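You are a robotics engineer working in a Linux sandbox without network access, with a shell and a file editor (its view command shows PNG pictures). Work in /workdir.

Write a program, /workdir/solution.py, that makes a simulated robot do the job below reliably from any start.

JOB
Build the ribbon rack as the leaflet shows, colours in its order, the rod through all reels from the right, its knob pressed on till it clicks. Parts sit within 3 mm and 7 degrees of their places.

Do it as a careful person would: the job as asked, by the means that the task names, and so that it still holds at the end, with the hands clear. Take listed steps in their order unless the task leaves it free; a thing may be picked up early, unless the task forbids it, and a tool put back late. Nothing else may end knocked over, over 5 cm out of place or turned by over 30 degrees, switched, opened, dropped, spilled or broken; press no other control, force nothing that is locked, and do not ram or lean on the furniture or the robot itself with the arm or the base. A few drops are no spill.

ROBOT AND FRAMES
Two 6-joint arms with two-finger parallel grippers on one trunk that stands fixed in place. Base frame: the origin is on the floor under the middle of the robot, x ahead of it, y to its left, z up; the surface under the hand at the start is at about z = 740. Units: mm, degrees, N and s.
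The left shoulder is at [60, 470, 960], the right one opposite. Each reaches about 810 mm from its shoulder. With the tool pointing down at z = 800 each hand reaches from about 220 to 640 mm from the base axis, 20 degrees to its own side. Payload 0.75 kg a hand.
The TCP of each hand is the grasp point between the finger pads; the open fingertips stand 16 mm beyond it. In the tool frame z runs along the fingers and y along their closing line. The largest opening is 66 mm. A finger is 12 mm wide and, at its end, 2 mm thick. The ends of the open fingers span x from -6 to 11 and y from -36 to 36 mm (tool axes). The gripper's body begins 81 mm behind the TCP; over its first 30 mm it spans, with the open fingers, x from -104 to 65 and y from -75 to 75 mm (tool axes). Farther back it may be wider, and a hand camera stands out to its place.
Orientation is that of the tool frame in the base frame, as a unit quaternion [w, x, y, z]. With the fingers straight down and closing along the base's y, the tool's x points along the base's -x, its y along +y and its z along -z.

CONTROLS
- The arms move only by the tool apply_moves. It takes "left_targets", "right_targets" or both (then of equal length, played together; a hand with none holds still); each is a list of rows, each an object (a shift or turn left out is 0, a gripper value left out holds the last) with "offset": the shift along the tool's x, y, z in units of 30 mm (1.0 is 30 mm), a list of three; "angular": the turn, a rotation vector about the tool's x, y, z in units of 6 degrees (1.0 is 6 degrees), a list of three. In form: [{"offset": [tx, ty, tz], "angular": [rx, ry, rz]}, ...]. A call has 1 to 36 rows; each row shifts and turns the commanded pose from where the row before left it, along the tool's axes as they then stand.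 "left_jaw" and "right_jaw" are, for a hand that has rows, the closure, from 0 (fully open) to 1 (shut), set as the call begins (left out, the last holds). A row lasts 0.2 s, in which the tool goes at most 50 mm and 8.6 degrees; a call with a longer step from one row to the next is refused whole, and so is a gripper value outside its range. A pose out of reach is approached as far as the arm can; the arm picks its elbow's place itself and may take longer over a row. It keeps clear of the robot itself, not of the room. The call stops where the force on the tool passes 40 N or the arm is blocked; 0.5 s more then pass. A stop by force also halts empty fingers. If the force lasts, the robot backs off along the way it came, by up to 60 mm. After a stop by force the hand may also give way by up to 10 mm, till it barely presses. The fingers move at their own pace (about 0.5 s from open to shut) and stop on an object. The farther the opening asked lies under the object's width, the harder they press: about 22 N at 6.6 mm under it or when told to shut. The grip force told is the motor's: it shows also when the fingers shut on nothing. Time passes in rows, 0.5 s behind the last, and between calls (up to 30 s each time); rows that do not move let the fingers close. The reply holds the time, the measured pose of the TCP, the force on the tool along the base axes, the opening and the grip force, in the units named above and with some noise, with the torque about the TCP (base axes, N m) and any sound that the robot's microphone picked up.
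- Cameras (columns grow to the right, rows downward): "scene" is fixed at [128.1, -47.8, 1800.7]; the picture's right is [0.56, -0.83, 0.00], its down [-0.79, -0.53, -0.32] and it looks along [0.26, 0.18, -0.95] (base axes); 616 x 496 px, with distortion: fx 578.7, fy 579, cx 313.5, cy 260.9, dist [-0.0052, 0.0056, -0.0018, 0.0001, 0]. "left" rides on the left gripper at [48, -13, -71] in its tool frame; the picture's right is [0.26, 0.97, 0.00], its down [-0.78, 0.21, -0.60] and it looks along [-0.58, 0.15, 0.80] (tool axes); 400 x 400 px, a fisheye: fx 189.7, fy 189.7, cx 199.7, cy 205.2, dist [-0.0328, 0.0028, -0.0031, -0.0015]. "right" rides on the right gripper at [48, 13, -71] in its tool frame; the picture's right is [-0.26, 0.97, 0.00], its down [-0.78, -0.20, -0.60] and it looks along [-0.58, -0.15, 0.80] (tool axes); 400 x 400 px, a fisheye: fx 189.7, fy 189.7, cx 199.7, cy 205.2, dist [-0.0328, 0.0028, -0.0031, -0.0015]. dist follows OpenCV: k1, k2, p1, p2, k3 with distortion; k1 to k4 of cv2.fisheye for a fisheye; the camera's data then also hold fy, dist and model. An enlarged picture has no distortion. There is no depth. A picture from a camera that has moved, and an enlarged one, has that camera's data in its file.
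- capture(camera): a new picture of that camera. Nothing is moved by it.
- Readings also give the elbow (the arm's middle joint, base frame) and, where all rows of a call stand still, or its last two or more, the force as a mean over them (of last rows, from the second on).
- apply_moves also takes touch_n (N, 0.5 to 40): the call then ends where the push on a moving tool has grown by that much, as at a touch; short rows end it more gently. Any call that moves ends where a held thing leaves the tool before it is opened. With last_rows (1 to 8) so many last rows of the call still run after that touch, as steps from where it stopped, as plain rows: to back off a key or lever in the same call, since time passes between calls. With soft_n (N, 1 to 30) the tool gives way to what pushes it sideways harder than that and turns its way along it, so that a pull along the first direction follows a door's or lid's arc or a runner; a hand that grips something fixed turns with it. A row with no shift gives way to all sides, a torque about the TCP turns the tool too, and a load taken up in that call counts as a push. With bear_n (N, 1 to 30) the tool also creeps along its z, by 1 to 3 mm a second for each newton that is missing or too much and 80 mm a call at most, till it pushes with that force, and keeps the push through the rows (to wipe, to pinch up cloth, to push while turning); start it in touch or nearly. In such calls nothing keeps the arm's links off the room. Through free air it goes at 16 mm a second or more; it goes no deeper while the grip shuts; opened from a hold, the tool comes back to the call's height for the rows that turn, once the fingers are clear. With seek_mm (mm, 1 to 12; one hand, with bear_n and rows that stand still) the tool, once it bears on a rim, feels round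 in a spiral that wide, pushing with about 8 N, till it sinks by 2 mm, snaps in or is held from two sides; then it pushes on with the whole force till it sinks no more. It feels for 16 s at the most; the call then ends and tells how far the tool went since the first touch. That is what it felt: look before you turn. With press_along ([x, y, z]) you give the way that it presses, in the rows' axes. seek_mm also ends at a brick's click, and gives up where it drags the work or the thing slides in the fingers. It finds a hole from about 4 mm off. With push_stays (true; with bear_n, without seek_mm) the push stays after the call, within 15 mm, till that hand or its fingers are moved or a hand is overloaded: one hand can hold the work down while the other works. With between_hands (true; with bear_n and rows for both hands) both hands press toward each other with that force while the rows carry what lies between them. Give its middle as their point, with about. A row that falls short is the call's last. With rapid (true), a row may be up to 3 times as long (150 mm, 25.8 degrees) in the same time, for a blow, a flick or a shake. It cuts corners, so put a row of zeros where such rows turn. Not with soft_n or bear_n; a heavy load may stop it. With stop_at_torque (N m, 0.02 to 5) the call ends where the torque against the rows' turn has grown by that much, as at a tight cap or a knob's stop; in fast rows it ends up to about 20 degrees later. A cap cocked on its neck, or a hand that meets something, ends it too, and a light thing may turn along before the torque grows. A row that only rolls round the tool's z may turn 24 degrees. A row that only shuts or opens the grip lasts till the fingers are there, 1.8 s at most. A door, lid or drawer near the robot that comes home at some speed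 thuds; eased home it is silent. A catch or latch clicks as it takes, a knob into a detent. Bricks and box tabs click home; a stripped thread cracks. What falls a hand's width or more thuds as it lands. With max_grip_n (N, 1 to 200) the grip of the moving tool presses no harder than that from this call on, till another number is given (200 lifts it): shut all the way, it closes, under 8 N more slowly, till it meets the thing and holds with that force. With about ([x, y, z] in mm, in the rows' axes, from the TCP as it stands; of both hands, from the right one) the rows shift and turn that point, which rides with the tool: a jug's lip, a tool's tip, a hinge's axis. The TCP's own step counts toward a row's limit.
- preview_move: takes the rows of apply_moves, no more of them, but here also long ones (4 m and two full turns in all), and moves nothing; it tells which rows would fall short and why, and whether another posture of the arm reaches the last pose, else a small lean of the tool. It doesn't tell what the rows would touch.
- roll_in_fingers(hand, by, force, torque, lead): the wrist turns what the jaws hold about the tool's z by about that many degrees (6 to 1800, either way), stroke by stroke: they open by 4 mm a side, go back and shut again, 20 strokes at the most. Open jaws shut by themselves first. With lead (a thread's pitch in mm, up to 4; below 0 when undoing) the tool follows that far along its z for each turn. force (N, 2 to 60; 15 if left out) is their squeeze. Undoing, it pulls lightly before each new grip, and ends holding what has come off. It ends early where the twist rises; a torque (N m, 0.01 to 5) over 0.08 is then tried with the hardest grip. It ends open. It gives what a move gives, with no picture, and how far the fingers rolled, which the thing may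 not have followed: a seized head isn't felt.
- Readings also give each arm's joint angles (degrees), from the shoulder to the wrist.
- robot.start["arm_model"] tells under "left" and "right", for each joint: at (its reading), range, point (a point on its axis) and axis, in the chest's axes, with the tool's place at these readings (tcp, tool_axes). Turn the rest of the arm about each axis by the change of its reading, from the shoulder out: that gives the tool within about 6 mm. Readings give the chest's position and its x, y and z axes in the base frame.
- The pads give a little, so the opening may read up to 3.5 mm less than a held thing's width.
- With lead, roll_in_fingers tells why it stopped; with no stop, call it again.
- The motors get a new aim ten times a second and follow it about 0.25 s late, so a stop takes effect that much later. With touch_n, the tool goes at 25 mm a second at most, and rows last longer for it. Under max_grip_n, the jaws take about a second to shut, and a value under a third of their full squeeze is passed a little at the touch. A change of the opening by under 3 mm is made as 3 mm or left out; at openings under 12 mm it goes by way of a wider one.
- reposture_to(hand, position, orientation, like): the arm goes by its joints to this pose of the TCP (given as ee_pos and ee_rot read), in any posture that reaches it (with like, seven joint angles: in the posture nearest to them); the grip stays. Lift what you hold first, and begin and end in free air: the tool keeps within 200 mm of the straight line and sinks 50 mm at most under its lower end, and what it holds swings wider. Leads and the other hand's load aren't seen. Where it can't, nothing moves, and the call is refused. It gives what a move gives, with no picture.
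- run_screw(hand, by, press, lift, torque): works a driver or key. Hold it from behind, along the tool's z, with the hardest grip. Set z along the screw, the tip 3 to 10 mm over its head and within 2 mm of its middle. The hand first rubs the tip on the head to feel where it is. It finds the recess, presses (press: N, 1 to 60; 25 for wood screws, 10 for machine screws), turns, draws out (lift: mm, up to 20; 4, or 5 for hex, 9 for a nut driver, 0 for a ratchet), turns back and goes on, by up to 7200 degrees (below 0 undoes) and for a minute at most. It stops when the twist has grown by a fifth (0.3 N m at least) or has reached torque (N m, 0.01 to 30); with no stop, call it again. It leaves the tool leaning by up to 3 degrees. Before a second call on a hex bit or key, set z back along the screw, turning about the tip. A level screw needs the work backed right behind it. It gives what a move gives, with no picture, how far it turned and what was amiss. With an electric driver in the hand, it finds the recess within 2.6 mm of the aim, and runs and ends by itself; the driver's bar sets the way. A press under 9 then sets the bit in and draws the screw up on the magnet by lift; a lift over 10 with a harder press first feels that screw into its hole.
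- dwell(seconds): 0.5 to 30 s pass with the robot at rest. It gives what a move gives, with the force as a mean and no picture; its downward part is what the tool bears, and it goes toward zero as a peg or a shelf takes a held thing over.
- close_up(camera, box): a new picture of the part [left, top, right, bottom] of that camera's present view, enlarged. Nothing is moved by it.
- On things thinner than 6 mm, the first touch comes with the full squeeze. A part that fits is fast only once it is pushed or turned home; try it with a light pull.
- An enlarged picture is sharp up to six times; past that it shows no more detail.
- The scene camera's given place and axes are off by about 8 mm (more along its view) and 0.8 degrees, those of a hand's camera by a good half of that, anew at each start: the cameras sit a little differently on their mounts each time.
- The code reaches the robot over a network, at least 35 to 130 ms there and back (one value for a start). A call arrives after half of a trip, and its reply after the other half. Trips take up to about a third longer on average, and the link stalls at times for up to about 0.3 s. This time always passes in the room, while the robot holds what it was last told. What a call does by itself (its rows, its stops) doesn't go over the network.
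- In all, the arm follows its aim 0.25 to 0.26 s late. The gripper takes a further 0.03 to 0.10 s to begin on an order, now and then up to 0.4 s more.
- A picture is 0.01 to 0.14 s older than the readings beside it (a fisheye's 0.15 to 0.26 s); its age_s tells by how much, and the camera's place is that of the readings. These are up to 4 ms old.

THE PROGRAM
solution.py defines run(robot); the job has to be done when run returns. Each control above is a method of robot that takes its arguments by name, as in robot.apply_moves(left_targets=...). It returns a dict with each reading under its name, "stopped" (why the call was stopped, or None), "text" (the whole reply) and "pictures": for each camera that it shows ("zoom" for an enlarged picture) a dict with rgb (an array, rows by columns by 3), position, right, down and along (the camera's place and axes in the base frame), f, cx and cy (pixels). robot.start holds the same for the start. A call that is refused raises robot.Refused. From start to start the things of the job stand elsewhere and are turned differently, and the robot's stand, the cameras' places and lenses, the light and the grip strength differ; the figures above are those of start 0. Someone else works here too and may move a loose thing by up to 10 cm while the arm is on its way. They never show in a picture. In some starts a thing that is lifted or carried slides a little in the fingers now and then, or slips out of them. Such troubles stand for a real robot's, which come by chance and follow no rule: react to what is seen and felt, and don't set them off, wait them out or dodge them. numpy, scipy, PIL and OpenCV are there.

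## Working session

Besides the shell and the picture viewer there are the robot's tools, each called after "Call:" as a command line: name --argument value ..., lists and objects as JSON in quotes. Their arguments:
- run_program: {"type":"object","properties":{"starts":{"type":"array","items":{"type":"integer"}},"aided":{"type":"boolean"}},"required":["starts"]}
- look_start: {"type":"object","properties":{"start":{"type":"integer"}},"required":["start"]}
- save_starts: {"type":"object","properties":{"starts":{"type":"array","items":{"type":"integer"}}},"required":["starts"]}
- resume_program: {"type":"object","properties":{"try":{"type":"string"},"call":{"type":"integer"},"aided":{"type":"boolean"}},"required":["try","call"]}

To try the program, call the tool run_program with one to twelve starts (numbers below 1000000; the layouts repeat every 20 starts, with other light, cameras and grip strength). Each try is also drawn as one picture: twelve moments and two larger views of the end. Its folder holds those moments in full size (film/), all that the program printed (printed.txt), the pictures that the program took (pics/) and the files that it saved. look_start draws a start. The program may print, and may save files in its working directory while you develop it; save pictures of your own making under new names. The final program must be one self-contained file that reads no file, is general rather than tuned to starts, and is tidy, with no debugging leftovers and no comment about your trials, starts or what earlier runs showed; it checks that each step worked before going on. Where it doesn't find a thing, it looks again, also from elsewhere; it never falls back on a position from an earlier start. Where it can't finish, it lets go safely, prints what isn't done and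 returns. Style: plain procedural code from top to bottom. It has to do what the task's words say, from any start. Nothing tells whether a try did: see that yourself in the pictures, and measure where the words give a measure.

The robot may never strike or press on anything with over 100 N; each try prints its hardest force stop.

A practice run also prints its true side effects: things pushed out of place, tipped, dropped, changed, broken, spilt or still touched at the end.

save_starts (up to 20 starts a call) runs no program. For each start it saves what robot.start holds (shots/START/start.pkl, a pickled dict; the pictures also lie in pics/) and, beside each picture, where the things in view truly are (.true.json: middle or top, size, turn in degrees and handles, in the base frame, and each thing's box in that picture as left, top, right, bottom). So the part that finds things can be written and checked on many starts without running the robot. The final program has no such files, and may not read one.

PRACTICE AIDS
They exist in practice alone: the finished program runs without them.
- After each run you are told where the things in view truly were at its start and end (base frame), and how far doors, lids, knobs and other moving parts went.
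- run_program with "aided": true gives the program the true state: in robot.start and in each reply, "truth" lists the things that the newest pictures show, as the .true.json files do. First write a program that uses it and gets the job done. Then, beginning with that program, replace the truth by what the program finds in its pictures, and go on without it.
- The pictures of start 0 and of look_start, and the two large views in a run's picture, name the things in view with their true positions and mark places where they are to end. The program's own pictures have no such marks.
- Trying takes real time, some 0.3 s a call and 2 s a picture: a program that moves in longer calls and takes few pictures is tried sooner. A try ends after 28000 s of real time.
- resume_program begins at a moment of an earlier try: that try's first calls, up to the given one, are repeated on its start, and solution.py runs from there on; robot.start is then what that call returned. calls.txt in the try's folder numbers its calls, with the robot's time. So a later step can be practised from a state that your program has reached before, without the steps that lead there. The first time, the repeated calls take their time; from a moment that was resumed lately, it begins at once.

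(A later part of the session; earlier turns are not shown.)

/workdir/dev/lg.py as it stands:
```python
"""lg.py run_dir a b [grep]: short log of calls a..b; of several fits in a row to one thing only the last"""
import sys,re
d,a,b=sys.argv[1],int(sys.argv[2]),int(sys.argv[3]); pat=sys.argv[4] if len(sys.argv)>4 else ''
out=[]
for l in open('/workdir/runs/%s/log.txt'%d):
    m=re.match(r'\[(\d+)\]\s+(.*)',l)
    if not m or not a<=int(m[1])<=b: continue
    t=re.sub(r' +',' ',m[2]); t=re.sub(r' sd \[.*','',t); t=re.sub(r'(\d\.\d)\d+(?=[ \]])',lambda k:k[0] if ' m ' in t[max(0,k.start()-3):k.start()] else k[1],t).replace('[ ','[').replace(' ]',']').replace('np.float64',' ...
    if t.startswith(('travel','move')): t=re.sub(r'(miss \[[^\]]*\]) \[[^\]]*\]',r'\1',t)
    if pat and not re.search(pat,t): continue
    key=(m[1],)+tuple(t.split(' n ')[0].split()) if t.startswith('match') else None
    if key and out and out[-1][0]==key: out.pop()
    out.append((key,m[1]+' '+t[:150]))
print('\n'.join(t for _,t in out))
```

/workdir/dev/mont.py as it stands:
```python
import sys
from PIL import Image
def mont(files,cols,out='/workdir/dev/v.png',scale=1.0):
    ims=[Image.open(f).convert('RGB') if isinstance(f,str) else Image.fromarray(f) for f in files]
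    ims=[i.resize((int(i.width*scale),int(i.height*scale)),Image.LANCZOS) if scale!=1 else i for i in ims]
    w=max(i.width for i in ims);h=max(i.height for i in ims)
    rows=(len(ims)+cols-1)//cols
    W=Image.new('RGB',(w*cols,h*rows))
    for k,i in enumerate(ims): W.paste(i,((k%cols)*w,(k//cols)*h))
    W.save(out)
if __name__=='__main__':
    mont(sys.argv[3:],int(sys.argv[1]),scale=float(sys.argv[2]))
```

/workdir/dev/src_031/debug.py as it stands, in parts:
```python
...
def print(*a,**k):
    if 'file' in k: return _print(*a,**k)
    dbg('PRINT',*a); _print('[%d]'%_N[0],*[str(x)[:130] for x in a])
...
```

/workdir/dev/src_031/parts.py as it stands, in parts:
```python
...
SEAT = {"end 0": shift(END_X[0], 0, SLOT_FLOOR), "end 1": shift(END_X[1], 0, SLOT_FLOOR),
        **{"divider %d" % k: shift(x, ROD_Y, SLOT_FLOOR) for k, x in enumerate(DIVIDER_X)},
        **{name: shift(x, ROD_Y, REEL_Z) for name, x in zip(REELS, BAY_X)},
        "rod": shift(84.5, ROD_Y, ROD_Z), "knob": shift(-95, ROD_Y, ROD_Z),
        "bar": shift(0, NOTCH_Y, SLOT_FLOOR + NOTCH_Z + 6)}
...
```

View /workdir/runs/031_start139/film.png

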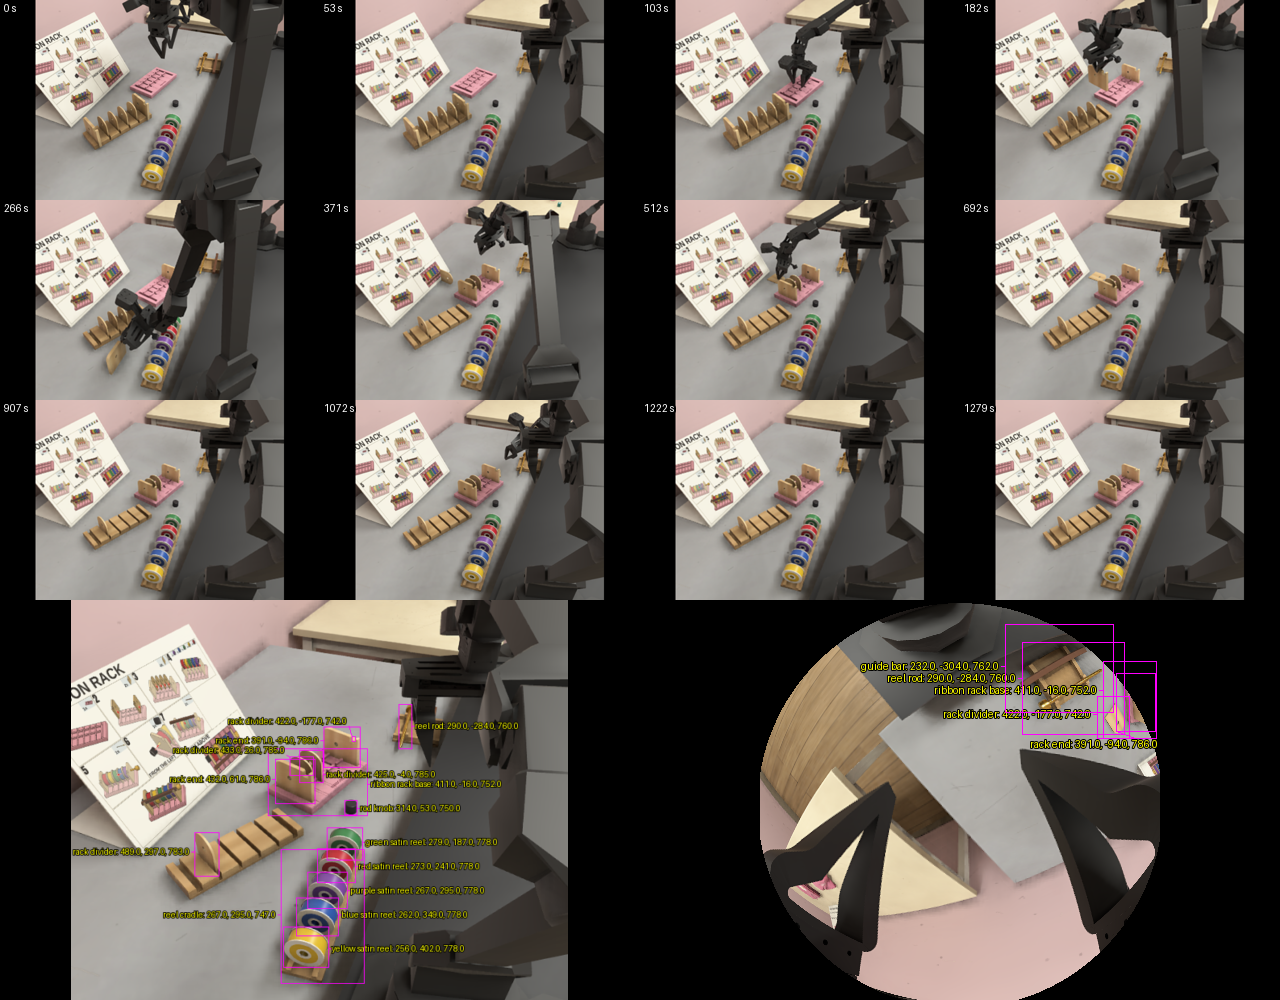

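```bash
cd /workdir/dev; python3 lg.py 031_start138 20 620 'PRINT|DRAG|SHIFT|FOUND|TRUE|STOPPED|STEP|SITE|site' | cut -c1-170 | head -130
```

```text
20 FOUND rest [345.9 -240. 739.9] yaw -105.3 up [0. -0. 1.]
23 FOUND bar [314.3 -233.1 761.4] yaw 74.5 up [-0. -0. 1.]
26 FOUND knob [395.6 6.3 749.4] yaw 131.9 up [-1. -0. 0.]
30 STEP laying the base
30 SITE (([490., 20.]), (-95.0)) now [564.5 -31.3] -63.88986536531714
40 SITE (([490., 20.]), (-95.0)) now [559.2 -22.3] -63.19939685347858
53 SITE (([492.75, 23.5]), (-93.18550276285751)) now [492.7 23.5] -93.18550276285751
53 STEP setting in the end 1
60 STOPPED stopped in row 5 (left hand): the held thing left the tool; the commanded pose is now the measured one
61 PRINT Trouble while setting in the end 1: stopped in row 5 (left hand): the held thing left the tool; the commanded pose is now the measured one
62 PRINT Trouble while setting in the end 1: the end 1 has slipped out of the fingers
73 FOUND end 1 [602.3 217.4 745.8] yaw -77.8 up [0.0 -0. 1.]
74 TRUE end 1 (([-6.8, -12.3, -0.2]), [609.0, 230.0, 784.0], -77.0, 0)
74 SITE (([492.81, 23.6]), (-93.2875776449085)) now [492.8 23.6] -93.28757764490848
74 STEP setting in the end 1
82 STOPPED stopped in row 5 (left hand): the held thing left the tool; the commanded pose is now the measured one
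83 PRINT Trouble while setting in the end 1: stopped in row 5 (left hand): the held thing left the tool; the commanded pose is now the measured one
84 PRINT Trouble while setting in the end 1: the end 1 has slipped out of the fingers
95 FOUND end 1 [601.8 218.7 746.] yaw -78.0 up [0.0 0. 1.]
96 TRUE end 1 (([-7.4, -12. , -0.]), [609.0, 231.0, 784.0], -77.0, 0)
96 SITE (([492.78, 23.6]), (-93.30856139636802)) now [492.7 23.6] -93.30856139636802
96 STEP setting in the end 1
115 STEP setting in the end 0
132 STEP setting in the divider 0
155 STEP setting in the divider 1
168 PRINT Trouble while setting in the divider 1: injected drop
169 PRINT Trouble while setting in the divider 1: the divider 1 has slipped out of the fingers
179 FOUND divider 1 [566.1 215.7 747.5] yaw -73.9 up [-0.5 0.1 0.8]
180 TRUE divider 1 (([-7.2, -9.7, -1.3]), [571.0, 205.0, 779.0], -74.0, 34)
180 STEP setting in the divider 1
180 SHIFT divider 1 left to [480. 200. 740.] up [0. 0. 1.] tool z [-0.6 -0.3 -0.7] 1.5s
195 STOPPED stopped in row 14 (left hand): the held thing left the tool; the commanded pose is now the measured one
196 PRINT Trouble while setting in the divider 1: stopped in row 14 (left hand): the held thing left the tool; the commanded pose is now the measured one
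197 PRINT Trouble while setting in the divider 1: the divider 1 has slipped out of the fingers
208 FOUND divider 1 [485.1 175.2 741.6] yaw -62.5 up [-1. 0.0 -0.0]
209 TRUE divider 1 (([-7.2, -8.2, -0.6]), [456.0, 188.0, 742.0], -166.0, 90)
209 STEP setting in the divider 1
209 SHIFT divider 1 left to [461.7 168.3 742.] up [-1. 0. 0.] tool z [0. 0. -1.] 2.4s
224 SHIFT divider 1 left to [480. 200. 740.] up [0. 0. 1.] tool z [-0. -0.7 -0.6] 2.7s
246 PRINT Trouble while setting in the divider 1: the divider 1 is not where it was
257 FOUND divider 1 [480.7 215.5 741.8] yaw 108.5 up [-1. -0. -0.]
258 TRUE divider 1 (([-7.3, -9.1, -0.3]), [488.0, 188.0, 742.0], -87.0, 90)
258 STEP setting in the divider 1
258 SHIFT divider 1 left to [461.7 168.3 742.] up [-1. 0. 0.] tool z [0. 0. -1.] 1.8s
262 PRINT Trouble while setting in the divider 1: the divider 1 is not where it was
273 FOUND divider 1 [477.1 217.1 741.6] yaw 129.6 up [-1. -0. -0.]
274 TRUE divider 1 (([-7.4, -8.5, -0.6]), [485.0, 189.0, 742.0], -87.0, 90)
274 STEP setting in the divider 1
274 SHIFT divider 1 left to [461.7 168.3 742.] up [-1. 0. 0.] tool z [0. 0. -1.] 2.4s
291 SHIFT divider 1 left to [480. 200. 740.] up [0. 0. 1.] tool z [-0. -0.7 -0.6] 1.2s
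306 PRINT Trouble while setting in the divider 1: the divider 1 is not where it was
317 FOUND divider 1 [478.8 209.7 740.8] yaw 73.3 up [-1. 0. -0.0]
318 TRUE divider 1 (([-7. , -8.9, -1.5]), [486.0, 182.0, 742.0], -83.0, 90)
318 STEP setting in the divider 1
318 SHIFT divider 1 left to [461.7 168.3 742.] up [-1. 0. 0.] tool z [0. 0. -1.] 4.2s
331 PRINT Trouble while setting in the divider 1: the divider 1 is not where it was
342 FOUND divider 1 [461. 210.6 741.4] yaw 115.6 up [-1. -0. -0.]
343 TRUE divider 1 (([-7.4, -8.9, -0.8]), [468.0, 183.0, 742.0], -82.0, 90)
343 STEP setting in the divider 1
343 SHIFT divider 1 left to [461.7 168.3 742.] up [-1. 0. 0.] tool z [0. 0. -1.] 1.2s
356 SHIFT divider 1 left to [480. 200. 740.] up [0. 0. 1.] tool z [-0. -0.7 -0.6] 2.6s
420 PRINT Trouble while setting in the divider 1: the divider 1 does not go into its slot
423 STEP setting in the divider 1
445 STEP setting in the divider 2
487 PRINT Trouble while setting in the divider 2: the divider 2 does not go into its slot
490 STEP setting in the divider 2
528 PRINT Trouble while setting in the divider 2: the divider 2 does not go into its slot
531 STEP setting in the divider 2
570 PRINT Trouble while setting in the divider 2: the divider 2 does not go into its slot
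577 PRINT Trouble while setting in the divider 2: injected drop
578 PRINT Trouble while setting in the divider 2: the divider 2 has slipped out of the fingers
588 FOUND divider 2 [493. 5.7 757.] yaw 86.5 up [-0.4 0.0 0.8]
589 TRUE divider 2 (([-8.7, -10. , -1.8]), [503.0, 33.0, 791.0], -92.0, 28)
589 STEP setting in the divider 2
594 PRINT Trouble while setting in the divider 2: the divider 2 is not where it was
605 FOUND divider 2 [493.4 4.9 754.7] yaw 87.6 up [-0.4 0.0 0.9]
606 TRUE divider 2 (([-8.4, -11.2, -3.9]), [503.0, 31.0, 792.0], -92.0, 24)
606 STEP setting in the divider 2
606 SHIFT divider 2 right to [300. -40. 740.] up [0. 0. 1.] tool z [-0.6 0.3 -0.6] 0.8s
615 PRINT Trouble while setting in the divider 2: the rest is not where it was
```

```bash
cd /workdir/dev; cat src/site.py; sed -n 1,150p src/steps.py
```

```text
# ---------------------------------------------------------------- a place to build in

# The poses that a hand has to reach over the rack, each with others that would do instead.
RACK_WORK = [("left", [grip_at((x, 0, z), 90, tilt) for tilt in (33, 50)]) for x in END_X for z in (72, 120)]
RACK_WORK += [("left", [shift(x, ROD_Y, 122) @ turn(EX, roll) @ grip_at((0, 0, 0), 0, tilt) for roll in (15, 30)])
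              for x, tilt in ((62, 15), (0, 10), (-62, 0))]
RACK_WORK += [("right", [shift(x, ROD_Y, 65) @ turn(EX, roll) @ grip_at((0, 0, 0), 180, 25) for roll in (0, -20)]) for x in (95, 300)]
RACK_WORK += [("left", [grip_at((-110, ROD_Y, 80), 180, -50)]), ("right", [grip_at((0, NOTCH_Y, 120), 180, 20)])]


def flat_pose(x, y, yaw):
    return shift(x, y, TABLE) @ turn(EZ, yaw)


def choose_site(w):
    """A pose for the base where both hands can work on it, clear of the small parts if that can be had."""
    now = where(w, "base")
    grid = np.array([(now[0, 3], now[1, 3], yaw_of(now))] + [
        (x, y, yaw) for x in range(270, 500, 10) for y in range(-140, 150, 10) for yaw in range(-135, -65, 5)])
    c, s = np.cos(np.radians(grid[:, 2:])), np.sin(np.radians(grid[:, 2:]))

    def placed(points):
        points = np.asarray(points, float)
        return np.stack([grid[:, :1] + c * points[:, 0] - s * points[:, 1],
                         grid[:, 1:2] + s * points[:, 0] + c * points[:, 1], TABLE + points[:, 2] + 0 * c], axis=2)

    def distance(name, xs, ys):
        points = apply(where(w, name), body_of(name)["skin"][::3])
        dx, dy = points[:, 0] - grid[:, :1], points[:, 1] - grid[:, 1:2]
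        x, y = c * dx + s * dy, c * dy - s * dx
        return np.maximum(np.maximum(xs[0] - x, x - xs[1]), np.maximum(ys[0] - y, y - ys[1])).min(axis=1)

    def least(rooms):
        return np.min([np.max([np.minimum(room, most) for room, most in zip(ways, (28, 9))], axis=0) for ways in rooms], axis=0)

    room = least([ARM_REACH - np.linalg.norm(placed([apply(T, -HAND * EZ) for T in poses]) - SHOULDER[hand], axis=2).T
                  for hand, poses in RACK_WORK])
    free = np.min([distance(name, (-100, 100), (-58, 58)) for name in ("stand", "cradle", "rest", "rod", "leaflet")], axis=0)
    loose = {name: distance(name, (-100, 100), (-58, 58)) < 20 for name in ("knob", "bar")}
    inside = map_at(w["table"], placed(level_frame((-100, 100), (-58, 58), 0))).min(axis=1)
    lever = np.abs((grid[:, :2] - SHOULDER["left"][:2]) * np.hstack([s, -c])).sum(axis=1)
    score = 0.5 * np.minimum(free, 30) - 4 * np.maximum(15 - free, 0) - 20 * np.maximum(10 - free, 0) - 10 * loose["knob"] - 14 * loose["bar"]
    score -= 30 * (inside == 0) + 0.15 * np.maximum(lever - 480, 0) + 0.01 * np.linalg.norm(grid[:, :2] - now[:2, 3], axis=1)
    score[0] += 10 + 10 * loose["knob"][0] + 14 * loose["bar"][0]
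    worth, best = lambda room: room - 3 * np.maximum(9 - room, 0), (-np.inf, 0)
    for k in np.argsort(-score - worth(room)):
        if score[k] + worth(room[k]) < best[0]:
            break
        left = least([[leeway(hand, flat_pose(*grid[k]) @ T) for T in poses] for hand, poses in RACK_WORK])
        best = max(best, (score[k] + worth(left), k))
    return flat_pose(*grid[best[1]])


def remaining(T, site):
    return np.linalg.norm(T[:2, 3] - site[:2, 3]) + abs(wrap(yaw_of(T) - yaw_of(site)))


def base_way(w, hand, grip, site, others):
    """The poses through which a grip slides the base as near to its site as it can."""
    now = where(w, "base")
    start, end = np.array([*now[:2, 3], yaw_of(now)]), np.array([*site[:2, 3], yaw_of(site)])
    end[2] = start[2] + wrap(end[2] - start[2])
    spins = (0, -360 * np.sign(end[2] - start[2])) if abs(end[2] - start[2]) > 120 else (0,)
    asides = sorted(((dx, dy) for dx in (0, -30, 30, -60, 60) for dy in (0, -35, 35, -70, -105)), key=np.linalg.norm)
    ways = [[end]] + [[(*end[:2] + aside, start[2]), (*end[:2] + aside, end[2] + spin), end + (0, 0, spin)]
                      for aside in asides for spin in spins]
    near, best = min(gap([(BODIES["base"], T)], others, 13) - 1 for T in (now, site)), [now]
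    for way in ways:
        stops, poses = np.array([start] + way), []
        for a, b in zip(stops, stops[1:]):
            n = int(max(np.linalg.norm(b[:2] - a[:2]) / 10, abs(b[2] - a[2]) / 5)) + 1
            poses += [flat_pose(*(a + (b - a) * k / n)) for k in range(1, n + 1)]
        for k, T in enumerate(poses):
            if room_at(hand, T @ grip) < 4 or gap([(BODIES["base"], T)] + gripper(T @ grip, 42), others, 13) < near:
                break
            if remaining(T, site) < remaining(best[-1], site):
                best = poses[:k + 1]
        if remaining(best[-1], site) < 1:
            break
    return best


def plan_base_move(w, site, but=()):
    """How far from the site the base is left, the hand, its grip across a pair of ribs, and the way."""
    now, others, plans = where(w, "base"), standing(w, ("base",) + but), []
    for x in (0, 31, -31, 62, -62):
        for tilt in (10, 20, 0, -10, 30, -20, 38, -30):
            for hand in SIDE:
                for yaw in (0, 180):
                    height = BASE_TOP + 5.2 * abs(np.sin(np.radians(tilt)))
                    grip = shift(x, ROD_Y, height) @ tool_turn(yaw, tilt) @ shift(-PINCH[0], 0, -16)
                    if min(room_at(hand, raised(now @ grip, z)) for z in (0, 45)) > 8 and gap(gripper(now @ grip, 58), others) > 10:
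                        poses = base_way(w, hand, grip, site, others)
                        plans.append((remaining(poses[-1], site), hand, grip, poses))
                        if plans[-1][0] < 1:
                            return plans[-1]
        if len(plans) > 5:
            break
    return min(plans, key=lambda plan: plan[0], default=(np.inf, None, None, None))


def slide_base(w, hand, grip, poses):
    """The base is too heavy to be carried far out, so the hand only takes some of its weight."""
    grasp(w, hand, "base", raised(grip, -0.5), (3, 2, 1))
    grip = inv(w["value"]["base"])
    follow(w, hand, [raised(T, 8) @ grip for T in [where(w, "base")] + poses + poses[-1:]])
    check_grip(w, hand)
    move(w, hand, [poses[-1] @ grip], 30)
    release(w, hand, flat_pose(*where(w, "base")[:2, 3], yaw_of(where(w, "base"))))
    move(w, hand, [lifted(hand, where(w, hand), 70)], 100, 66)
    expect(w, hand, corners_of(w, "base"), ["base"], 0.12)


def lay_base(w):
    """Brings the base to where both hands reach it, with its front towards the robot."""
    for _ in range(10):
        site = choose_site(w)
        far = remaining(where(w, "base"), site)
        if far < 9:
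            return
        left, hand, grip, poses = plan_base_move(w, site)
        if left > max(far / 3, 10):
            left, hand, grip, poses = plan_base_move(w, site, ("knob", "bar"))
        if left > far - 5:
            print("No hand can bring the base to a better place.")
            return
        swept = [(BODIES["base"], T) for T in poses[::3] + [poses[-1], site]]
        in_way = [name for name in SEAT if w["parent"][name] in SIDE]
        in_way += [name for name in ("knob", "bar") if gap([(body_of(name), where(w, name))], swept) < 10]
        if in_way:
            shift_part(w, in_way[0], swept)
        elif ready(w, hand):
            slide_base(w, hand, grip, poses)
    raise Trouble("the base did not get to its place")


# ---------------------------------------------------------------- putting the parts in

def in_rack(w, hand, T):
    """The tool pose at which the part in a hand has the pose T in the rack."""
    return carrying(w, hand, where(w, "base") @ T)


def take(w, name, goals, limits=(1.5, 1.2, 1.5)):
    """Lifts a part with the grip that suits it best where it lies and in one of its poses in the rack.
    A part that lies awkwardly is turned first. Returns the hand."""
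    hand, grips = fitting_grips(w, name)
    if held(w, hand) == name and min(np.linalg.norm(six(w["value"][name] @ grip) * np.repeat([1, 40], 3)) for grip in grips) < 20:
        return hand
    for _ in range(4):
        if w["parent"][name] not in SIDE:
            ready(w, hand)
            others, options = standing(w, (name,)), []
            for k, grip in enumerate(grips):
                taking, twin = easiest(hand, name, where(w, name), grip, others)
                placing = max(min(ease(hand, T, span(name, grip)[1], others), 8 + leeway(hand, T))
                              for T in where(w, "base") @ np.array(goals) @ grip)
                if taking > (-10 if w["parent"][name] else 2):
                    options.append((min(taking, placing) - 0.05 * k, grip, twin))
            if options:
                _, grip, twin = max(options, key=lambda option: option[0])
                anchor(w, hand)
                grasp(w, hand, name, grip, limits, twin)
                move(w, hand, [raised(where(w, hand), 30)], 40)
                check_grip(w, hand)
                return hand
        shift_part(w, name)
    raise Trouble("the %s hand cannot get at the %s" % (hand, name))


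def rolled(w, hand, seat, approach):
    """The seat of the round part in a hand, rolled so that the hand comes from above, as far as it
    has room there and where it approaches from."""
    def worth(T):
        _, back, down = (T @ inv(w["value"][held(w, hand)]))[:3, 2] * [1, 1, -1]
        room = min(leeway(hand, in_rack(w, hand, U)) for U in (T, shift(*approach) @ T))
        return min(room, 15) - 20 * abs(np.arctan2(back, down))

    return max((seat @ turn(EX, a) for a in range(-180, 180, 4)), key=worth)


def see_work(w, hand, corners, names=(), camera=None):
    """Looks at a part of the rack, and at how the part in the hand stands to it."""
    check_grip(w, hand)
    name, camera = held(w, hand), camera or hand
    view = expect(w, camera, apply(where(w, "base"), corners), ["base"], 0.06)
    see_held(w, camera, view, name)
    for other in names:
        observe(w, camera, view, other)


def line_up(w, hand, T, point, limits, degrees=1.2):
    """Brings a point of the part in a hand to where it is when the part has the pose T in the rack."""
    return settle(w, hand, in_rack(w, hand, T), where(w, "base"), limits, apply(w["value"][held(w, hand)], point), degrees)


def check_seat(w, hand, name, spread, corners):
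    """Looks at a part that was let go, and returns how it stands to its seat."""
    jostle(w, "base")
    hang(w, name, "base", w["value"][name], spread)
    expect(w, hand, apply(where(w, "base"), corners), ["base", name])
    return inv(SEAT[name]) @ w["value"][name]


def seat_plate(w, name):
    """Sets an end or a divider in its slot: the front corner goes in first and finds the slot's end."""
    seat = SEAT[name]
    half, lean = (46, 4) if kind_of(name) == "end" else (30, 6)
    corner, foot = -half * EY, np.array([-half * EY, half * EY])
    region = box_corners(seat[0, 3] + np.array([-45, 45]), (-58, 50), (0, 75))

    def leaning(back, depth, degrees=lean):
        return seat @ shift(0, back - half, BASE_TOP - SLOT_FLOOR - depth) @ turn(EX, degrees) @ shift(y=half)

    hand = take(w, name, [leaning(0, 8, 2)], (2, 1, 2))
    travel(w, hand, in_rack(w, hand, leaning(3, -30)))
    for push in (1.5, 3.5, 5.5, 2.5):
        see_work(w, hand, region)
        move(w, hand, [in_rack(w, hand, leaning(3, -6))], 40)
        see_work(w, hand, region)
        line_up(w, hand, leaning(3, -5), corner, (0.6, 1.5, 3))
        move(w, hand, [in_rack(w, hand, T) for T in (
            leaning(3, 5), leaning(-push, 5.5), leaning(0.5 - push, 8, 0), leaning(0.75 - push / 2, 11.5, 0))], 20)
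        jostle(w, "base")
        loosen(w, name, 3 * slip_of(w, name))
        see_work(w, hand, region)
        if apply(between(w, "base", name), foot)[:, 2].max() < SLOT_FLOOR + 4.5:
            break
        move(w, hand, [raised(where(w, hand), 25)], 40)
    else:
        raise Trouble("the %s does not go into its slot" % name)
    release(w, hand)
    move(w, hand, [raised(where(w, hand), 40), drawn_in(hand, where(w, "base") @ shift(20 * SIDE[hand], 0, 45) @ between(w, "base", hand))])
    w["value"][name] = seat
    off = check_seat(w, hand, name, spread_of([0.3, 0.7, 2], [3, 1.5, 0.4]), region)
    if apply(off, foot)[:, 2].max() > 2.5:
        raise Trouble("the %s is not down in its slot" % name)


def seat_reel(w, name):
    """Lowers a reel, held across its width, between its two plates."""
    seat, x = SEAT[name], SEAT[name][0, 3]
    plates = [n for n in SEAT if kind_of(n) in ("end", "divider") and abs(SEAT[n][0, 3] - x) < 20]
    region = box_corners((x - 45, x + 45), (-58, 58), (0, 110))
    hand = take(w, name, [seat @ turn(EX, a) for a in range(-20, 21, 10)], (1.5, 1, 1.5))
    seat = rolled(w, hand, seat, (0, 0, 85))
    travel(w, hand, in_rack(w, hand, raised(seat, 85)))
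    for _ in range(4):
        see_work(w, hand, region, plates)
        move(w, hand, [in_rack(w, hand, raised(seat, 70))], 40)
        see_work(w, hand, region, plates)
        faces = [apply(w["value"][n], [body_of(n)["half"][0] * np.sign(x - SEAT[n][0, 3]), 0, 73])[0] for n in plates]
        midway = shift(np.mean(faces) - x) @ seat
        line_up(w, hand, raised(midway, 69), -29 * seat[2, :3], (0.6, 2, 4))
        move(w, hand, [in_rack(w, hand, raised(midway, 50))], 25)
        see_work(w, hand, region)
        if between(w, "base", name)[2, 3] < REEL_Z + 55:
            break
        move(w, hand, [raised(where(w, hand), 22)], 40)
    else:
        raise Trouble("the %s does not go between its plates" % name)
    move(w, hand, [in_rack(w, hand, raised(seat, 25))], 30)
    move(w, hand, [in_rack(w, hand, raised(seat, -0.5))], 30)
    release(w, hand)
    move(w, hand, [where(w, hand) @ shift(z=-15), lifted(hand, where(w, hand) @ shift(z=-15), 45)])
    w["value"][name] = SEAT[name]
    off = check_seat(w, hand, name, spread_of([1, 1.5, 2], [0.01, 1.5, 1.5]), region)
    if np.any(np.array([abs(off[0, 3]), abs(off[1, 3]), off[2, 3]]) > (4, 3, 3)):
        raise Trouble("the %s does not sit on its ribs" % name)


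def rattle(w):
    """Allows for the rack having been touched: the ends lean in their slots, and the base slides."""
    jostle(w, "base")
    for name in ("end 0", "end 1"):
        loosen(w, name, spread_of([0.2, 0.2, 0.1], [0.05, 2, 0.1]))


ROD_TIP = -ROD_LENGTH * EX


def rod_tip(w):
    return apply(between(w, "base", "rod"), ROD_TIP)
```

```bash
cd /workdir/dev; python3 lg.py 031_start138 445 492 | cut -c1-200 | head -100; sed -n 1,190p src/debug.py | grep -n "def \|TRUE" 
```

```text
445 match left base n 366 m 0.66 odd 0.5 chg [0.6 0.2 -0.2 -0.0 -0.0 -0.1]
445 match left divider 1 n 129 m 0.61 odd 0.3 chg [-0.1 0.1 -0.3 0.2 -0.2 0.1]
445 SEAT divider 1 [-0.0 0.1 -0.3 0.2 -0.2 0.1]
445 STEP setting in the divider 2
446 GRASP left divider 2 ease 23.0 z [0.4 0.1 -0.8] y [-0.2 0.9 0.]
447 travel left at [574.5 337.4 863.5] miss [-0.1 -1.7 0.9] room 66 w 19.8 6.2s
448 match left stand n 285 m 0.61 odd 1.6 chg [0.0 0.9 -0.0 0.3 -0.1 0.]
448 match left divider 2 n 177 m 0.65 odd 1.6 chg [0.0 -0.8 0.1 0.0 0.0 0.0]
449 move left at [573.9 336.7 818.7] miss [-0.3 -1.1 0.7] F [-0.2, -0.1, 0.9] w 19.8
450 match left stand n 253 m 0.63 odd 2.2 chg [0.8 0.1 -0.2 0.0 -0.2 -0.0]
450 match left divider 2 n 133 m 0.62 odd 2.0 chg [0.1 0.0 -0.1 0.0 -0.2 0.0]
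451 settle left True 1 from [-0.4 -1.2 -0.7] [0.5 -0.2 -0.0] to [-0.8 -0.8 -1.0] [0.5 -0.3 -0.0]
452 jaw left 0 2.9 32.9
453 move left at [573.1 335.8 845.8] miss [0.3 0.2 1.5] F [-0.2, -0.6, -2.1] w 2.9
454 travel left at [494.8 10.8 861.5] miss [1.1 -2.6 0.2] room 39 w 2.9 13.4s
455 match left base n 381 m 0.59 odd 1.4 chg [-0.8 -1.2 -0.5 -0.2 0.0 -0.0]
455 match left divider 2 n 142 m 0.60 odd 2.2 chg [-0.2 2.7 -0.2 2.0 0.1 -0.1]
455 WORK divider 2 [-1.6 5.5 43.5 8.4 -0.0 -0.1]
456 move left at [494.5 9.4 837.5] miss [1.0 -0.8 0.5] F [-3.1, 4.3, 0.4] w 2.9
457 match left base n 409 m 0.61 odd 1.1 chg [0.4 0.2 -0.1 -0.0 -0.1 -0.1]
457 match left divider 2 n 142 m 0.64 odd 0.7 chg [0.0 0.0 -0.6 0.1 -0.0 0.0]
457 WORK divider 2 [-0.7 1.7 18.4 6.1 -0.0 -0.1]
458 settle left True 1 from [0.8 1.0 -0.1] [-0.1 0.0 0.1] to [-0.5 -0.2 -1.2] [-0.1 0.0 0.1]
459 move left at [501. 8. 819.7] miss [-0.6 0.1 -1.0] F [-6.3, 7.3, 1.6] w 2.9
460 match left base n 355 m 0.62 odd 0.3 chg [-0.2 -0.4 -0.1 -0.0 0.0 0.0]
460 match left divider 2 n 106 m 0.66 odd 8.2 chg [-0.4 -11.6 1.5 -9.1 0.9 0.6]
460 WORK divider 2 [-0.0 -10.5 1.2 -9.0 0.8 0.2]
461 move left at [500.9 8. 843.9] miss [0.2 -0.1 1.0] F [0.3, -1.6, -0.9] w 2.9
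462 match left base n 379 m 0.62 odd 2.6 chg [-0.2 -0.5 0.4 -0.1 0.0 0.2]
462 match left divider 2 n 146 m 0.66 odd 4.9 chg [0.6 3.5 0.5 4.3 -0.5 0.2]
462 WORK divider 2 [0.4 -7.0 24.9 -4.9 0.2 0.4]
463 move left at [496.4 10.3 837.] miss [1.2 -1.2 0.6] F [3.2, -5.5, -0.9] w 2.9
464 match left base n 347 m 0.63 odd 1.9 chg [-0.0 0.2 -0.3 0.1 -0.2 -0.2]
464 match left divider 2 n 156 m 0.59 odd 2.7 chg [0.0 -0.0 -0.1 0.1 -0.4 0.2]
464 WORK divider 2 [-1.1 1.0 18.6 5.8 -0.1 0.3]
470 settle left True 6 from [0.9 1.7 -0.5] [0.1 0.1 -0.3] to [-0.4 -0.3 -0.1] [-0.1 0.0 -0.3]
471 move left at [499.4 5.8 826.2] miss [1.8 2.8 -8.7] F [-7.5, 8.1, 8.9] w 3.0
472 match left base n 358 m 0.61 odd 0.4 chg [0.2 0.1 -0.1 -0.1 -0. -0.0]
472 match left divider 2 n 109 m 0.67 odd 7.1 chg [-2.4 5.1 -2.4 3.6 1.9 -0.5]
472 WORK divider 2 [0.5 3.0 5.0 4.3 2.0 -1.3]
473 move left at [500.4 6.1 849.9] miss [-0.9 -0.5 1.5] F [1.2, -2.4, -2.6] w 2.9
474 match left base n 381 m 0.62 odd 5.6 chg [0.2 0.2 1.1 -0.0 -0.0 -0.0]
474 match left divider 2 n 148 m 0.61 odd 11.5 chg [1.7 -1.1 1.0 -0.9 -1.2 0.1]
474 WORK divider 2 [1.4 2.5 28.6 3.1 0.7 -1.2]
475 move left at [496.6 9.4 837.] miss [0.8 -0.7 2.3] F [4.1, -6.0, -2.0] w 2.9
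476 match left base n 379 m 0.62 odd 6.2 chg [-0.5 -0.6 -0.9 -0.0 0.1 0.1]
476 match left divider 2 n 152 m 0.67 odd 2.6 chg [0.4 -0.0 0.1 1.3 -0.4 0.3]
476 WORK divider 2 [0. 1.7 17.9 6.9 -0.3 0.1]
476 settle left True 0 from [-0.0 1.0 0.7] [-0.9 0.3 -0.0] to [-0.0 1.0 0.7] [-0.9 0.3 -0.0]
477 move left at [500.9 5.8 828.7] miss [0.7 2.6 -9.7] F [-6.0, 6.5, 7.8] w 2.9
478 match left base n 343 m 0.63 odd 0.7 chg [-0.1 0.3 -0.4 -0.0 -0.0 0.0]
478 match left divider 2 n 131 m 0.71 odd 3.5 chg [-1.6 1.2 1.2 -0.6 1.4 -0.4]
478 WORK divider 2 [1.1 -1.3 9.9 -0.0 1.5 -0.8]
479 move left at [501.3 7.2 853.1] miss [-0.6 -1.4 1.0] F [1.2, -1.5, -2.4] w 2.9
480 match left base n 381 m 0.64 odd 0.3 chg [0.1 -0.2 -0.0 -0.0 -0.0 -0.0]
480 match left divider 2 n 141 m 0.69 odd 10.4 chg [1.2 2.8 1.3 3.4 -0.7 -0.1]
480 WORK divider 2 [0.3 2.6 35.2 3.4 0.9 -0.7]
481 move left at [499. 9.7 835.7] miss [0.0 -0.6 1.1] F [4.4, -6.5, -1.4] w 2.9
482 match left base n 377 m 0.62 odd 0.6 chg [-0. -0.4 -0.1 -0.0 0.0 0.0]
482 match left divider 2 n 143 m 0.71 odd 4.5 chg [0.5 -0.2 1.2 1.9 -0.2 -0.0]
482 WORK divider 2 [-0.5 2.3 18.9 7.5 -0.0 -0.0]
484 settle left True 2 from [0.6 0.3 -0.0] [-1.5 0.0 0.0] to [0.0 -0.3 -0.7] [-0.6 -0.1 0.2]
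485 move left at [509.2 4.5 835.5] miss [-4.1 4.5 -20.3] F [-5.7, 7.1, 14.1] w 3.0
486 match left base n 361 m 0.64 odd 0.7 chg [0.1 0.5 -0.3 -0.1 -0.0 -0.0]
486 match left divider 2 n 140 m 0.74 odd 3.2 chg [-1.7 -0.3 0.0 -2.1 1.4 -0.2]
486 WORK divider 2 [3.6 4.7 19.0 -0.4 0.2 -0.7]
487 move left at [511.3 4.4 858.9] miss [-2.1 0.1 1.9] F [0.4, -0.6, -2.6] w 2.9
487 PRINT Trouble while setting in the divider 2: the divider 2 does not go into its slot
487 REGROUP False
489 move left at [508.1 8.1 911.6] miss [-0.1 2.0 1.7] F [1.3, -1.4, -2.3] w 2.9
490 STEP setting in the divider 2
491 travel left at [499.9 9. 857.7] miss [-0.1 0.0 1.9] room 34 w 2.9 2.9s
492 match left base n 354 m 0.62 odd 0.8 chg [-0.2 -0.7 -0.4 -0.1 -0.0 0.0]
492 match left divider 2 n 139 m 0.59 odd 13.4 chg [1.6 -0. -0.2 -0.8 -1.6 -0.3]
492 WORK divider 2 [1.9 3.6 41.1 5.0 -1.5 -0.7]
8:def dbg(*a):
11:    def __init__(s,r): s._r=r; s.start=r.start; s.Refused=r.Refused
12:    def __getattr__(s,n):
13:        def f(**k):
24:def _draw(w,camera,view,name,fit,shape=None):
38:def match(w,camera,view,name,*a,**k):
48:def best_pose(*a,**k):
52:def observe(*a,**k):
56:def likely_poses(*a):
59:def find(w,name,*a,**k):
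62:def settle(w,hand,goal,frame,limits,point=PINCH,*a,**k):
68:def travel(w,hand,goal,*a,**k):
72:def set_jaw(w,hand,width):
76:def see_work(w,hand,*a,**k):
79:def check_seat(w,hand,name,*a,**k):
82:def move(w,hand,goals,*a,**k):
86:def squeeze(w,pushes,bias):
89:def centre_rod(w):
91:def save_world(w):
93:def load_world(robot):
105:def print(*a,**k):
108:def _stepwrap(d,f):
109:    def g(w,*a):
114:def regroup(w,afresh):
117:def easiest(hand,name,T,grip,others):
120:def grasp(w,hand,name,grip,limits=(1.5,1.2,1.5),twin=np.eye(4)):
124:def plan_shift(w,name,*a):
129:def plan_drag(w,name,*a):
132:def choose_site(w):
138:def travel(w,hand,goal,*a,**k):
143:def follow(w,hand,poses,width=None):
151:def _truth(kind=None):
155:def _true_of(w,name,tr):
160:def find(w,name):
164:        if again and 'truth' in _ROBOT[0].start: dbg('  TRUE',name,_true_of(w,name,_ROBOT[0]._r_capture()))
165:def _judge(tr):
175:def run(robot):
178:    def _same(k):
```

```bash
cd /workdir/dev; R=../runs/031_start138; python3 mont.py 3 0.85 $R/ov_0457_l.jpg $R/ov_0460_l.jpg $R/ov_0462_l.jpg $R/ov_0472_l.jpg $R/ov_0478_l.jpg $R/ov_0486_l.jpg; python3 lg.py 031_start138 356 445 'WORK|move|SEAT|PRINT|GRASP' | cut -c1-150 | tail -62
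```

```text
356 GRASP left divider 1 ease 14.3 z [-0.3 -0.5 -0.7] y [0.8 -0.5 0.]
359 move left at [483.5 211.2 760.8] miss [0.6 -2.5 -2.9] F [-2.9, 0.5, 0.1] w 65.9
370 move left at [484.1 210.4 786.9] miss [1.3 -0.1 1.7] F [3.9, -1.4, -2.8] w 58.9
374 move left at [479.8 216. 797.6] miss [0.1 0.8 -0.7] F [-2.3, 0.6, 1.1] w 58.9
375 move left at [479.9 216.7 788.9] miss [0.0 0.1 -0.5] F [-1.3, -0.4, 1.0] w 58.9
377 move left at [479.6 217.7 834.8] miss [1.5 -1.1 -0.5] F [3.3, -1.0, -2.3] w 65.9
379 GRASP left divider 1 ease 23.0 z [0.3 0. -0.9] y [-0. 1. 0.]
382 move left at [478.4 198.1 813.8] miss [0.0 0.4 -0.5] F [0.3, -0.1, 1.0] w 19.8
386 move left at [479.8 197. 842.3] miss [-0.5 1.8 1.1] F [0.2, -0.2, -2.0] w 2.9
388 WORK divider 1 [-0.8 4.1 46.4 6.8 0.1 0.2]
389 move left at [497.6 39.5 837.6] miss [1.0 0.7 1.5] F [0.8, -0.6, 1.3] w 2.9
390 WORK divider 1 [0.3 1.5 18.3 7.3 0.3 0.2]
392 move left at [510.5 35. 837.7] miss [-5.7 5.3 -18.9] F [-6.4, 6.2, 13.0] w 2.9
393 WORK divider 1 [5.2 4.6 18.6 0.3 0.3 -0.5]
394 move left at [510.7 36.6 861.8] miss [-0.5 -2.2 1.1] F [0.9, -0.8, -1.6] w 2.9
395 WORK divider 1 [4.2 5.0 44.3 0.9 -0.4 -0.2]
396 move left at [500.6 43. 833.6] miss [1.9 -2.3 2.9] F [4.1, -4.2, -2.0] w 2.9
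397 WORK divider 1 [-1.2 0.1 17.1 7.3 -0.5 0.0]
401 move left at [508.5 36.2 830.6] miss [-0.5 4.3 -16.0] F [-9.9, 8.4, 14.2] w 3.2
402 WORK divider 1 [1.6 -2.8 13.8 -3.0 2.3 -0.4]
403 move left at [509.1 36.6 855.8] miss [-0.9 -0.5 0.4] F [1.0, -0.6, -1.5] w 2.9
404 WORK divider 1 [3.1 1.8 35.6 2.4 0.2 1.6]
405 move left at [506.9 40.7 836.7] miss [-0.9 -0.9 2.1] F [4.3, -5.1, -1.0] w 2.9
406 WORK divider 1 [0.4 3.0 18.0 6.8 -0.7 -1.1]
412 move left at [511.2 39.8 824.4] miss [-1.2 -0.0 -7.3] F [-5.7, 5.7, 7.1] w 2.9
413 WORK divider 1 [-0.0 -2.9 5.9 -0.6 0.0 -0.0]
414 move left at [511.4 39.8 849.2] miss [-0.6 -0.2 0.9] F [0.9, -1.0, -2.2] w 2.9
415 WORK divider 1 [0.2 -1.6 30.6 -1.2 -0.2 -0.0]
416 move left at [506.4 39.6 836.8] miss [0.7 0.1 1.6] F [4.8, -4.2, -0.8] w 2.9
417 WORK divider 1 [0.5 1.8 17.8 6.2 0.2 -0.4]
418 move left at [512.2 37.9 824.1] miss [-0.2 1.8 -7.1] F [-9.3, 8.6, 7.9] w 3.0
419 WORK divider 1 [0.2 3.2 3.1 2.8 1.1 -0.3]
420 move left at [512.5 40.3 849.2] miss [-0.5 -2.7 0.2] F [0.7, -0.4, -1.6] w 2.9
420 PRINT Trouble while setting in the divider 1: the divider 1 does not go into its slot
422 move left at [513.2 39.7 900.2] miss [-0.3 1.1 -0.7] F [0.5, -0.8, -1.5] w 2.9
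425 WORK divider 1 [0.6 0.0 47.5 2.4 -0.9 0.2]
426 move left at [506.5 41.1 836.5] miss [-0.0 -1.2 1.2] F [0.8, 0.0, 0.9] w 2.9
427 WORK divider 1 [-0.5 2.5 18.5 7.1 -0.2 -0.0]
428 move left at [514.6 38. 824.8] miss [-2.1 1.8 -8.8] F [-5.2, 4.4, 7.0] w 2.9
429 WORK divider 1 [0.2 1.4 4.8 -0.8 0.9 -0.2]
430 move left at [515.5 37.9 849.5] miss [-0.9 -0.0 0.5] F [1.0, -0.4, -1.8] w 2.9
431 WORK divider 1 [1.3 1.2 31.8 -2.6 -0.0 0.0]
432 move left at [506.2 39.4 835.4] miss [0.2 0.2 2.1] F [3.5, -4.6, -2.3] w 2.9
433 WORK divider 1 [1.0 2.4 17.6 6.4 -0.0 0.0]
441 move left at [512.2 38. 823.8] miss [-1.3 1.5 -7.6] F [-8.0, 8.0, 7.4] w 2.9
442 WORK divider 1 [0.2 1.7 3.4 1.5 0.6 -0.0]
444 move left at [510.8 15. 866.8] miss [1.4 1.9 -0.3] F [-4.8, 5.4, 0.2] w 19.8
445 SEAT divider 1 [-0.0 0.1 -0.3 0.2 -0.2 0.1]
```

View /workdir/dev/v.png

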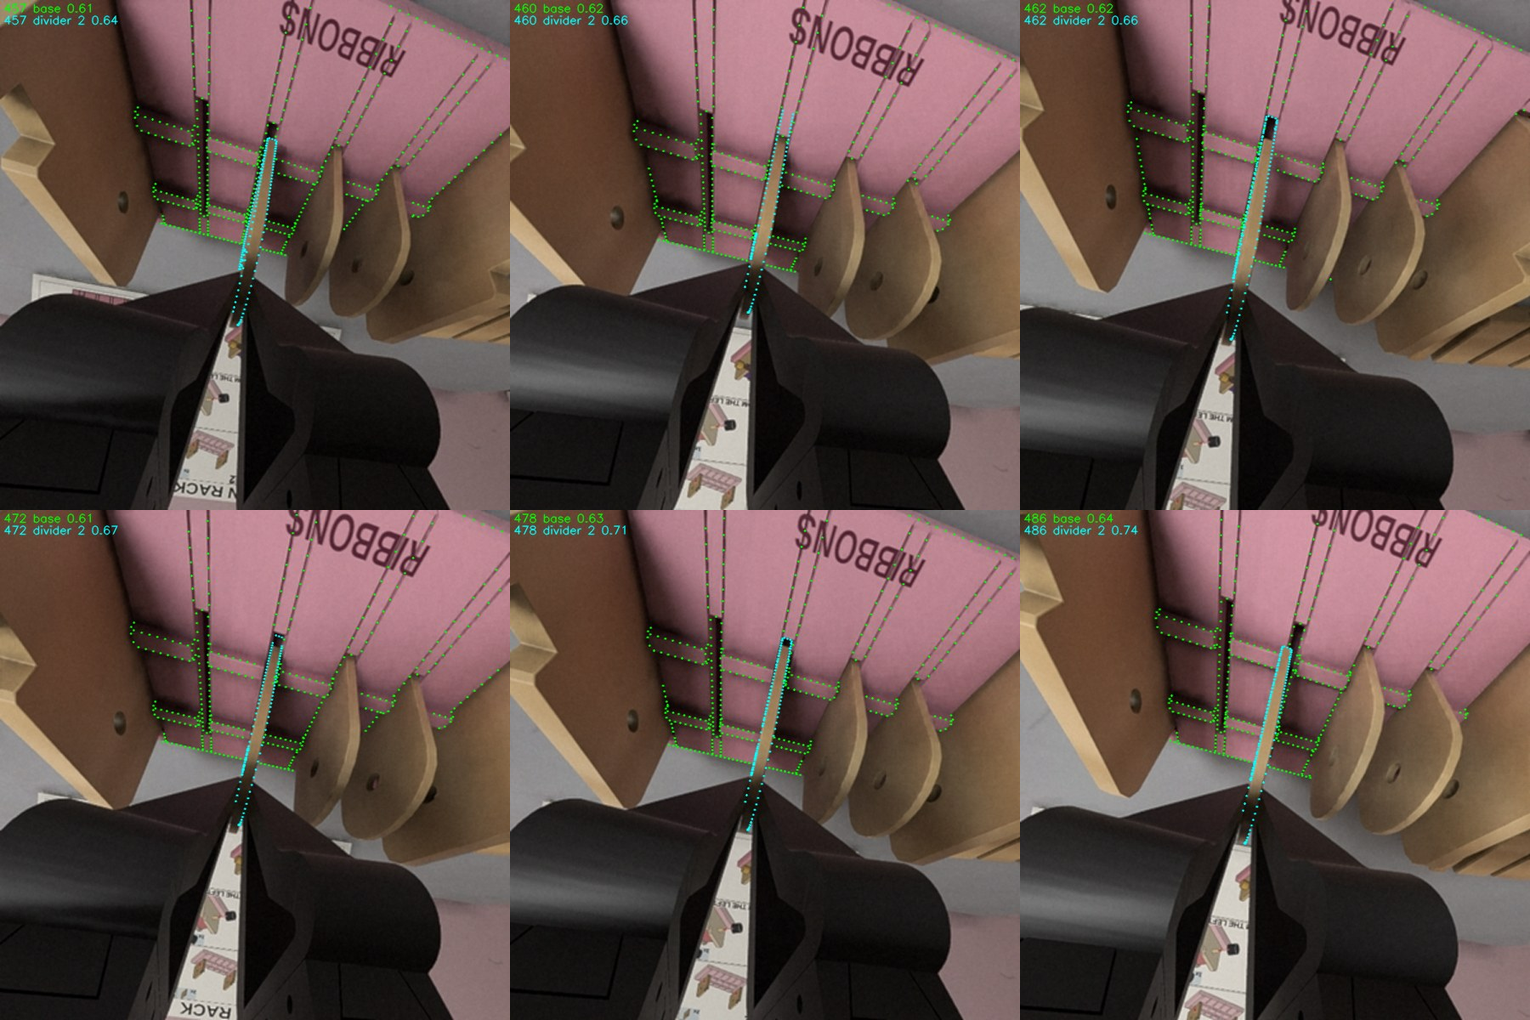

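```bash
cd /workdir/dev; cat > t_ins.py <<'E'
import re,glob,sys,collections,numpy as np
rows=[]
for d in sorted(glob.glob('../runs/0[23][0-9]_start*')):
    if int(d.split('/')[-1][:3])<27: continue
    try: L=open(d+'/log.txt').read().split('\n')
    except: continue
    L=[l for l in L if re.search(r'WORK (div|end)| move |jaw |SEAT|settle|STEP',l)]
    for i,l in enumerate(L[:-3]):
        if 'settle' in l and ' move ' in L[i+1] and 'WORK' in L[i+2] and 'WORK' in L[i-1]:
            num=lambda s:[float(x) for x in re.findall(r'-?\d+\.?\d*(?:e-?\d+)?',s)]
            miss=num(re.search(r'miss\s*\[(.*?)\]',L[i+1]).group(1)); F=num(re.search(r'F\s*\[(.*?)\]',L[i+1]).group(1))
            wk=num(re.search(r'\[(.*?)\]',L[i+2]).group(1)); ok='jaw' in L[i+3]
            rows.append((d.split('/')[-1],L[i+1].split()[0],'end' if 'end' in L[i+2] else 'div',miss[2],F[2],ok,wk))
for kind in('end','div'):
    R=[r for r in rows if r[2]==kind]
    print(kind,len(R),'ok',sum(r[5] for r in R))
    for lo,hi in((-1.5,9),(-2.5,-1.5),(-3.5,-2.5),(-5,-3.5),(-7,-5),(-10,-7),(-50,-10)):
        S=[r for r in R if lo<=r[3]<hi]; print('  miss',lo,hi,len(S),'accepted',sum(r[5] for r in S))
    for r in R:
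        if not r[5] and r[3]>-5: print('   ',r)
print(collections.Counter(r[0] for r in rows if not r[5]))
E
python3 t_ins.py
```

```text
end 122 ok 112
  miss -1.5 9 52 accepted 52
  miss -2.5 -1.5 52 accepted 50
  miss -3.5 -2.5 10 accepted 10
  miss -5 -3.5 1 accepted 0
  miss -7 -5 4 accepted 0
  miss -10 -7 1 accepted 0
  miss -50 -10 2 accepted 0
    ('027_start49', '[120]', 'end', -4.87, 7.2, False, [121.0])
    ('028_start52', '[64]', 'end', -2.47, 3.0, False, [65.0])
    ('028_start52', '[106]', 'end', -2.18, 3.4, False, [107.0])
div 234 ok 205
  miss -1.5 9 151 accepted 150
  miss -2.5 -1.5 47 accepted 47
  miss -3.5 -2.5 6 accepted 6
  miss -5 -3.5 2 accepted 1
  miss -7 -5 4 accepted 0
  miss -10 -7 10 accepted 1
  miss -50 -10 14 accepted 0
    ('031_start135', '[265]', 'div', -4.3, 6.4, False, [266.0])
    ('031_start138', '[459]', 'div', -1.05, 1.6, False, [460.0])
Counter({'031_start138': 17, '028_start52': 5, '027_start49': 3, '030_start110': 3, '028_start47': 2, '031_start135': 2, '027_start40': 1, '028_start55': 1, '029_start55': 1, '029_start64': 1, '030_start102': 1, '030_start106': 1, '031_start140': 1})
```

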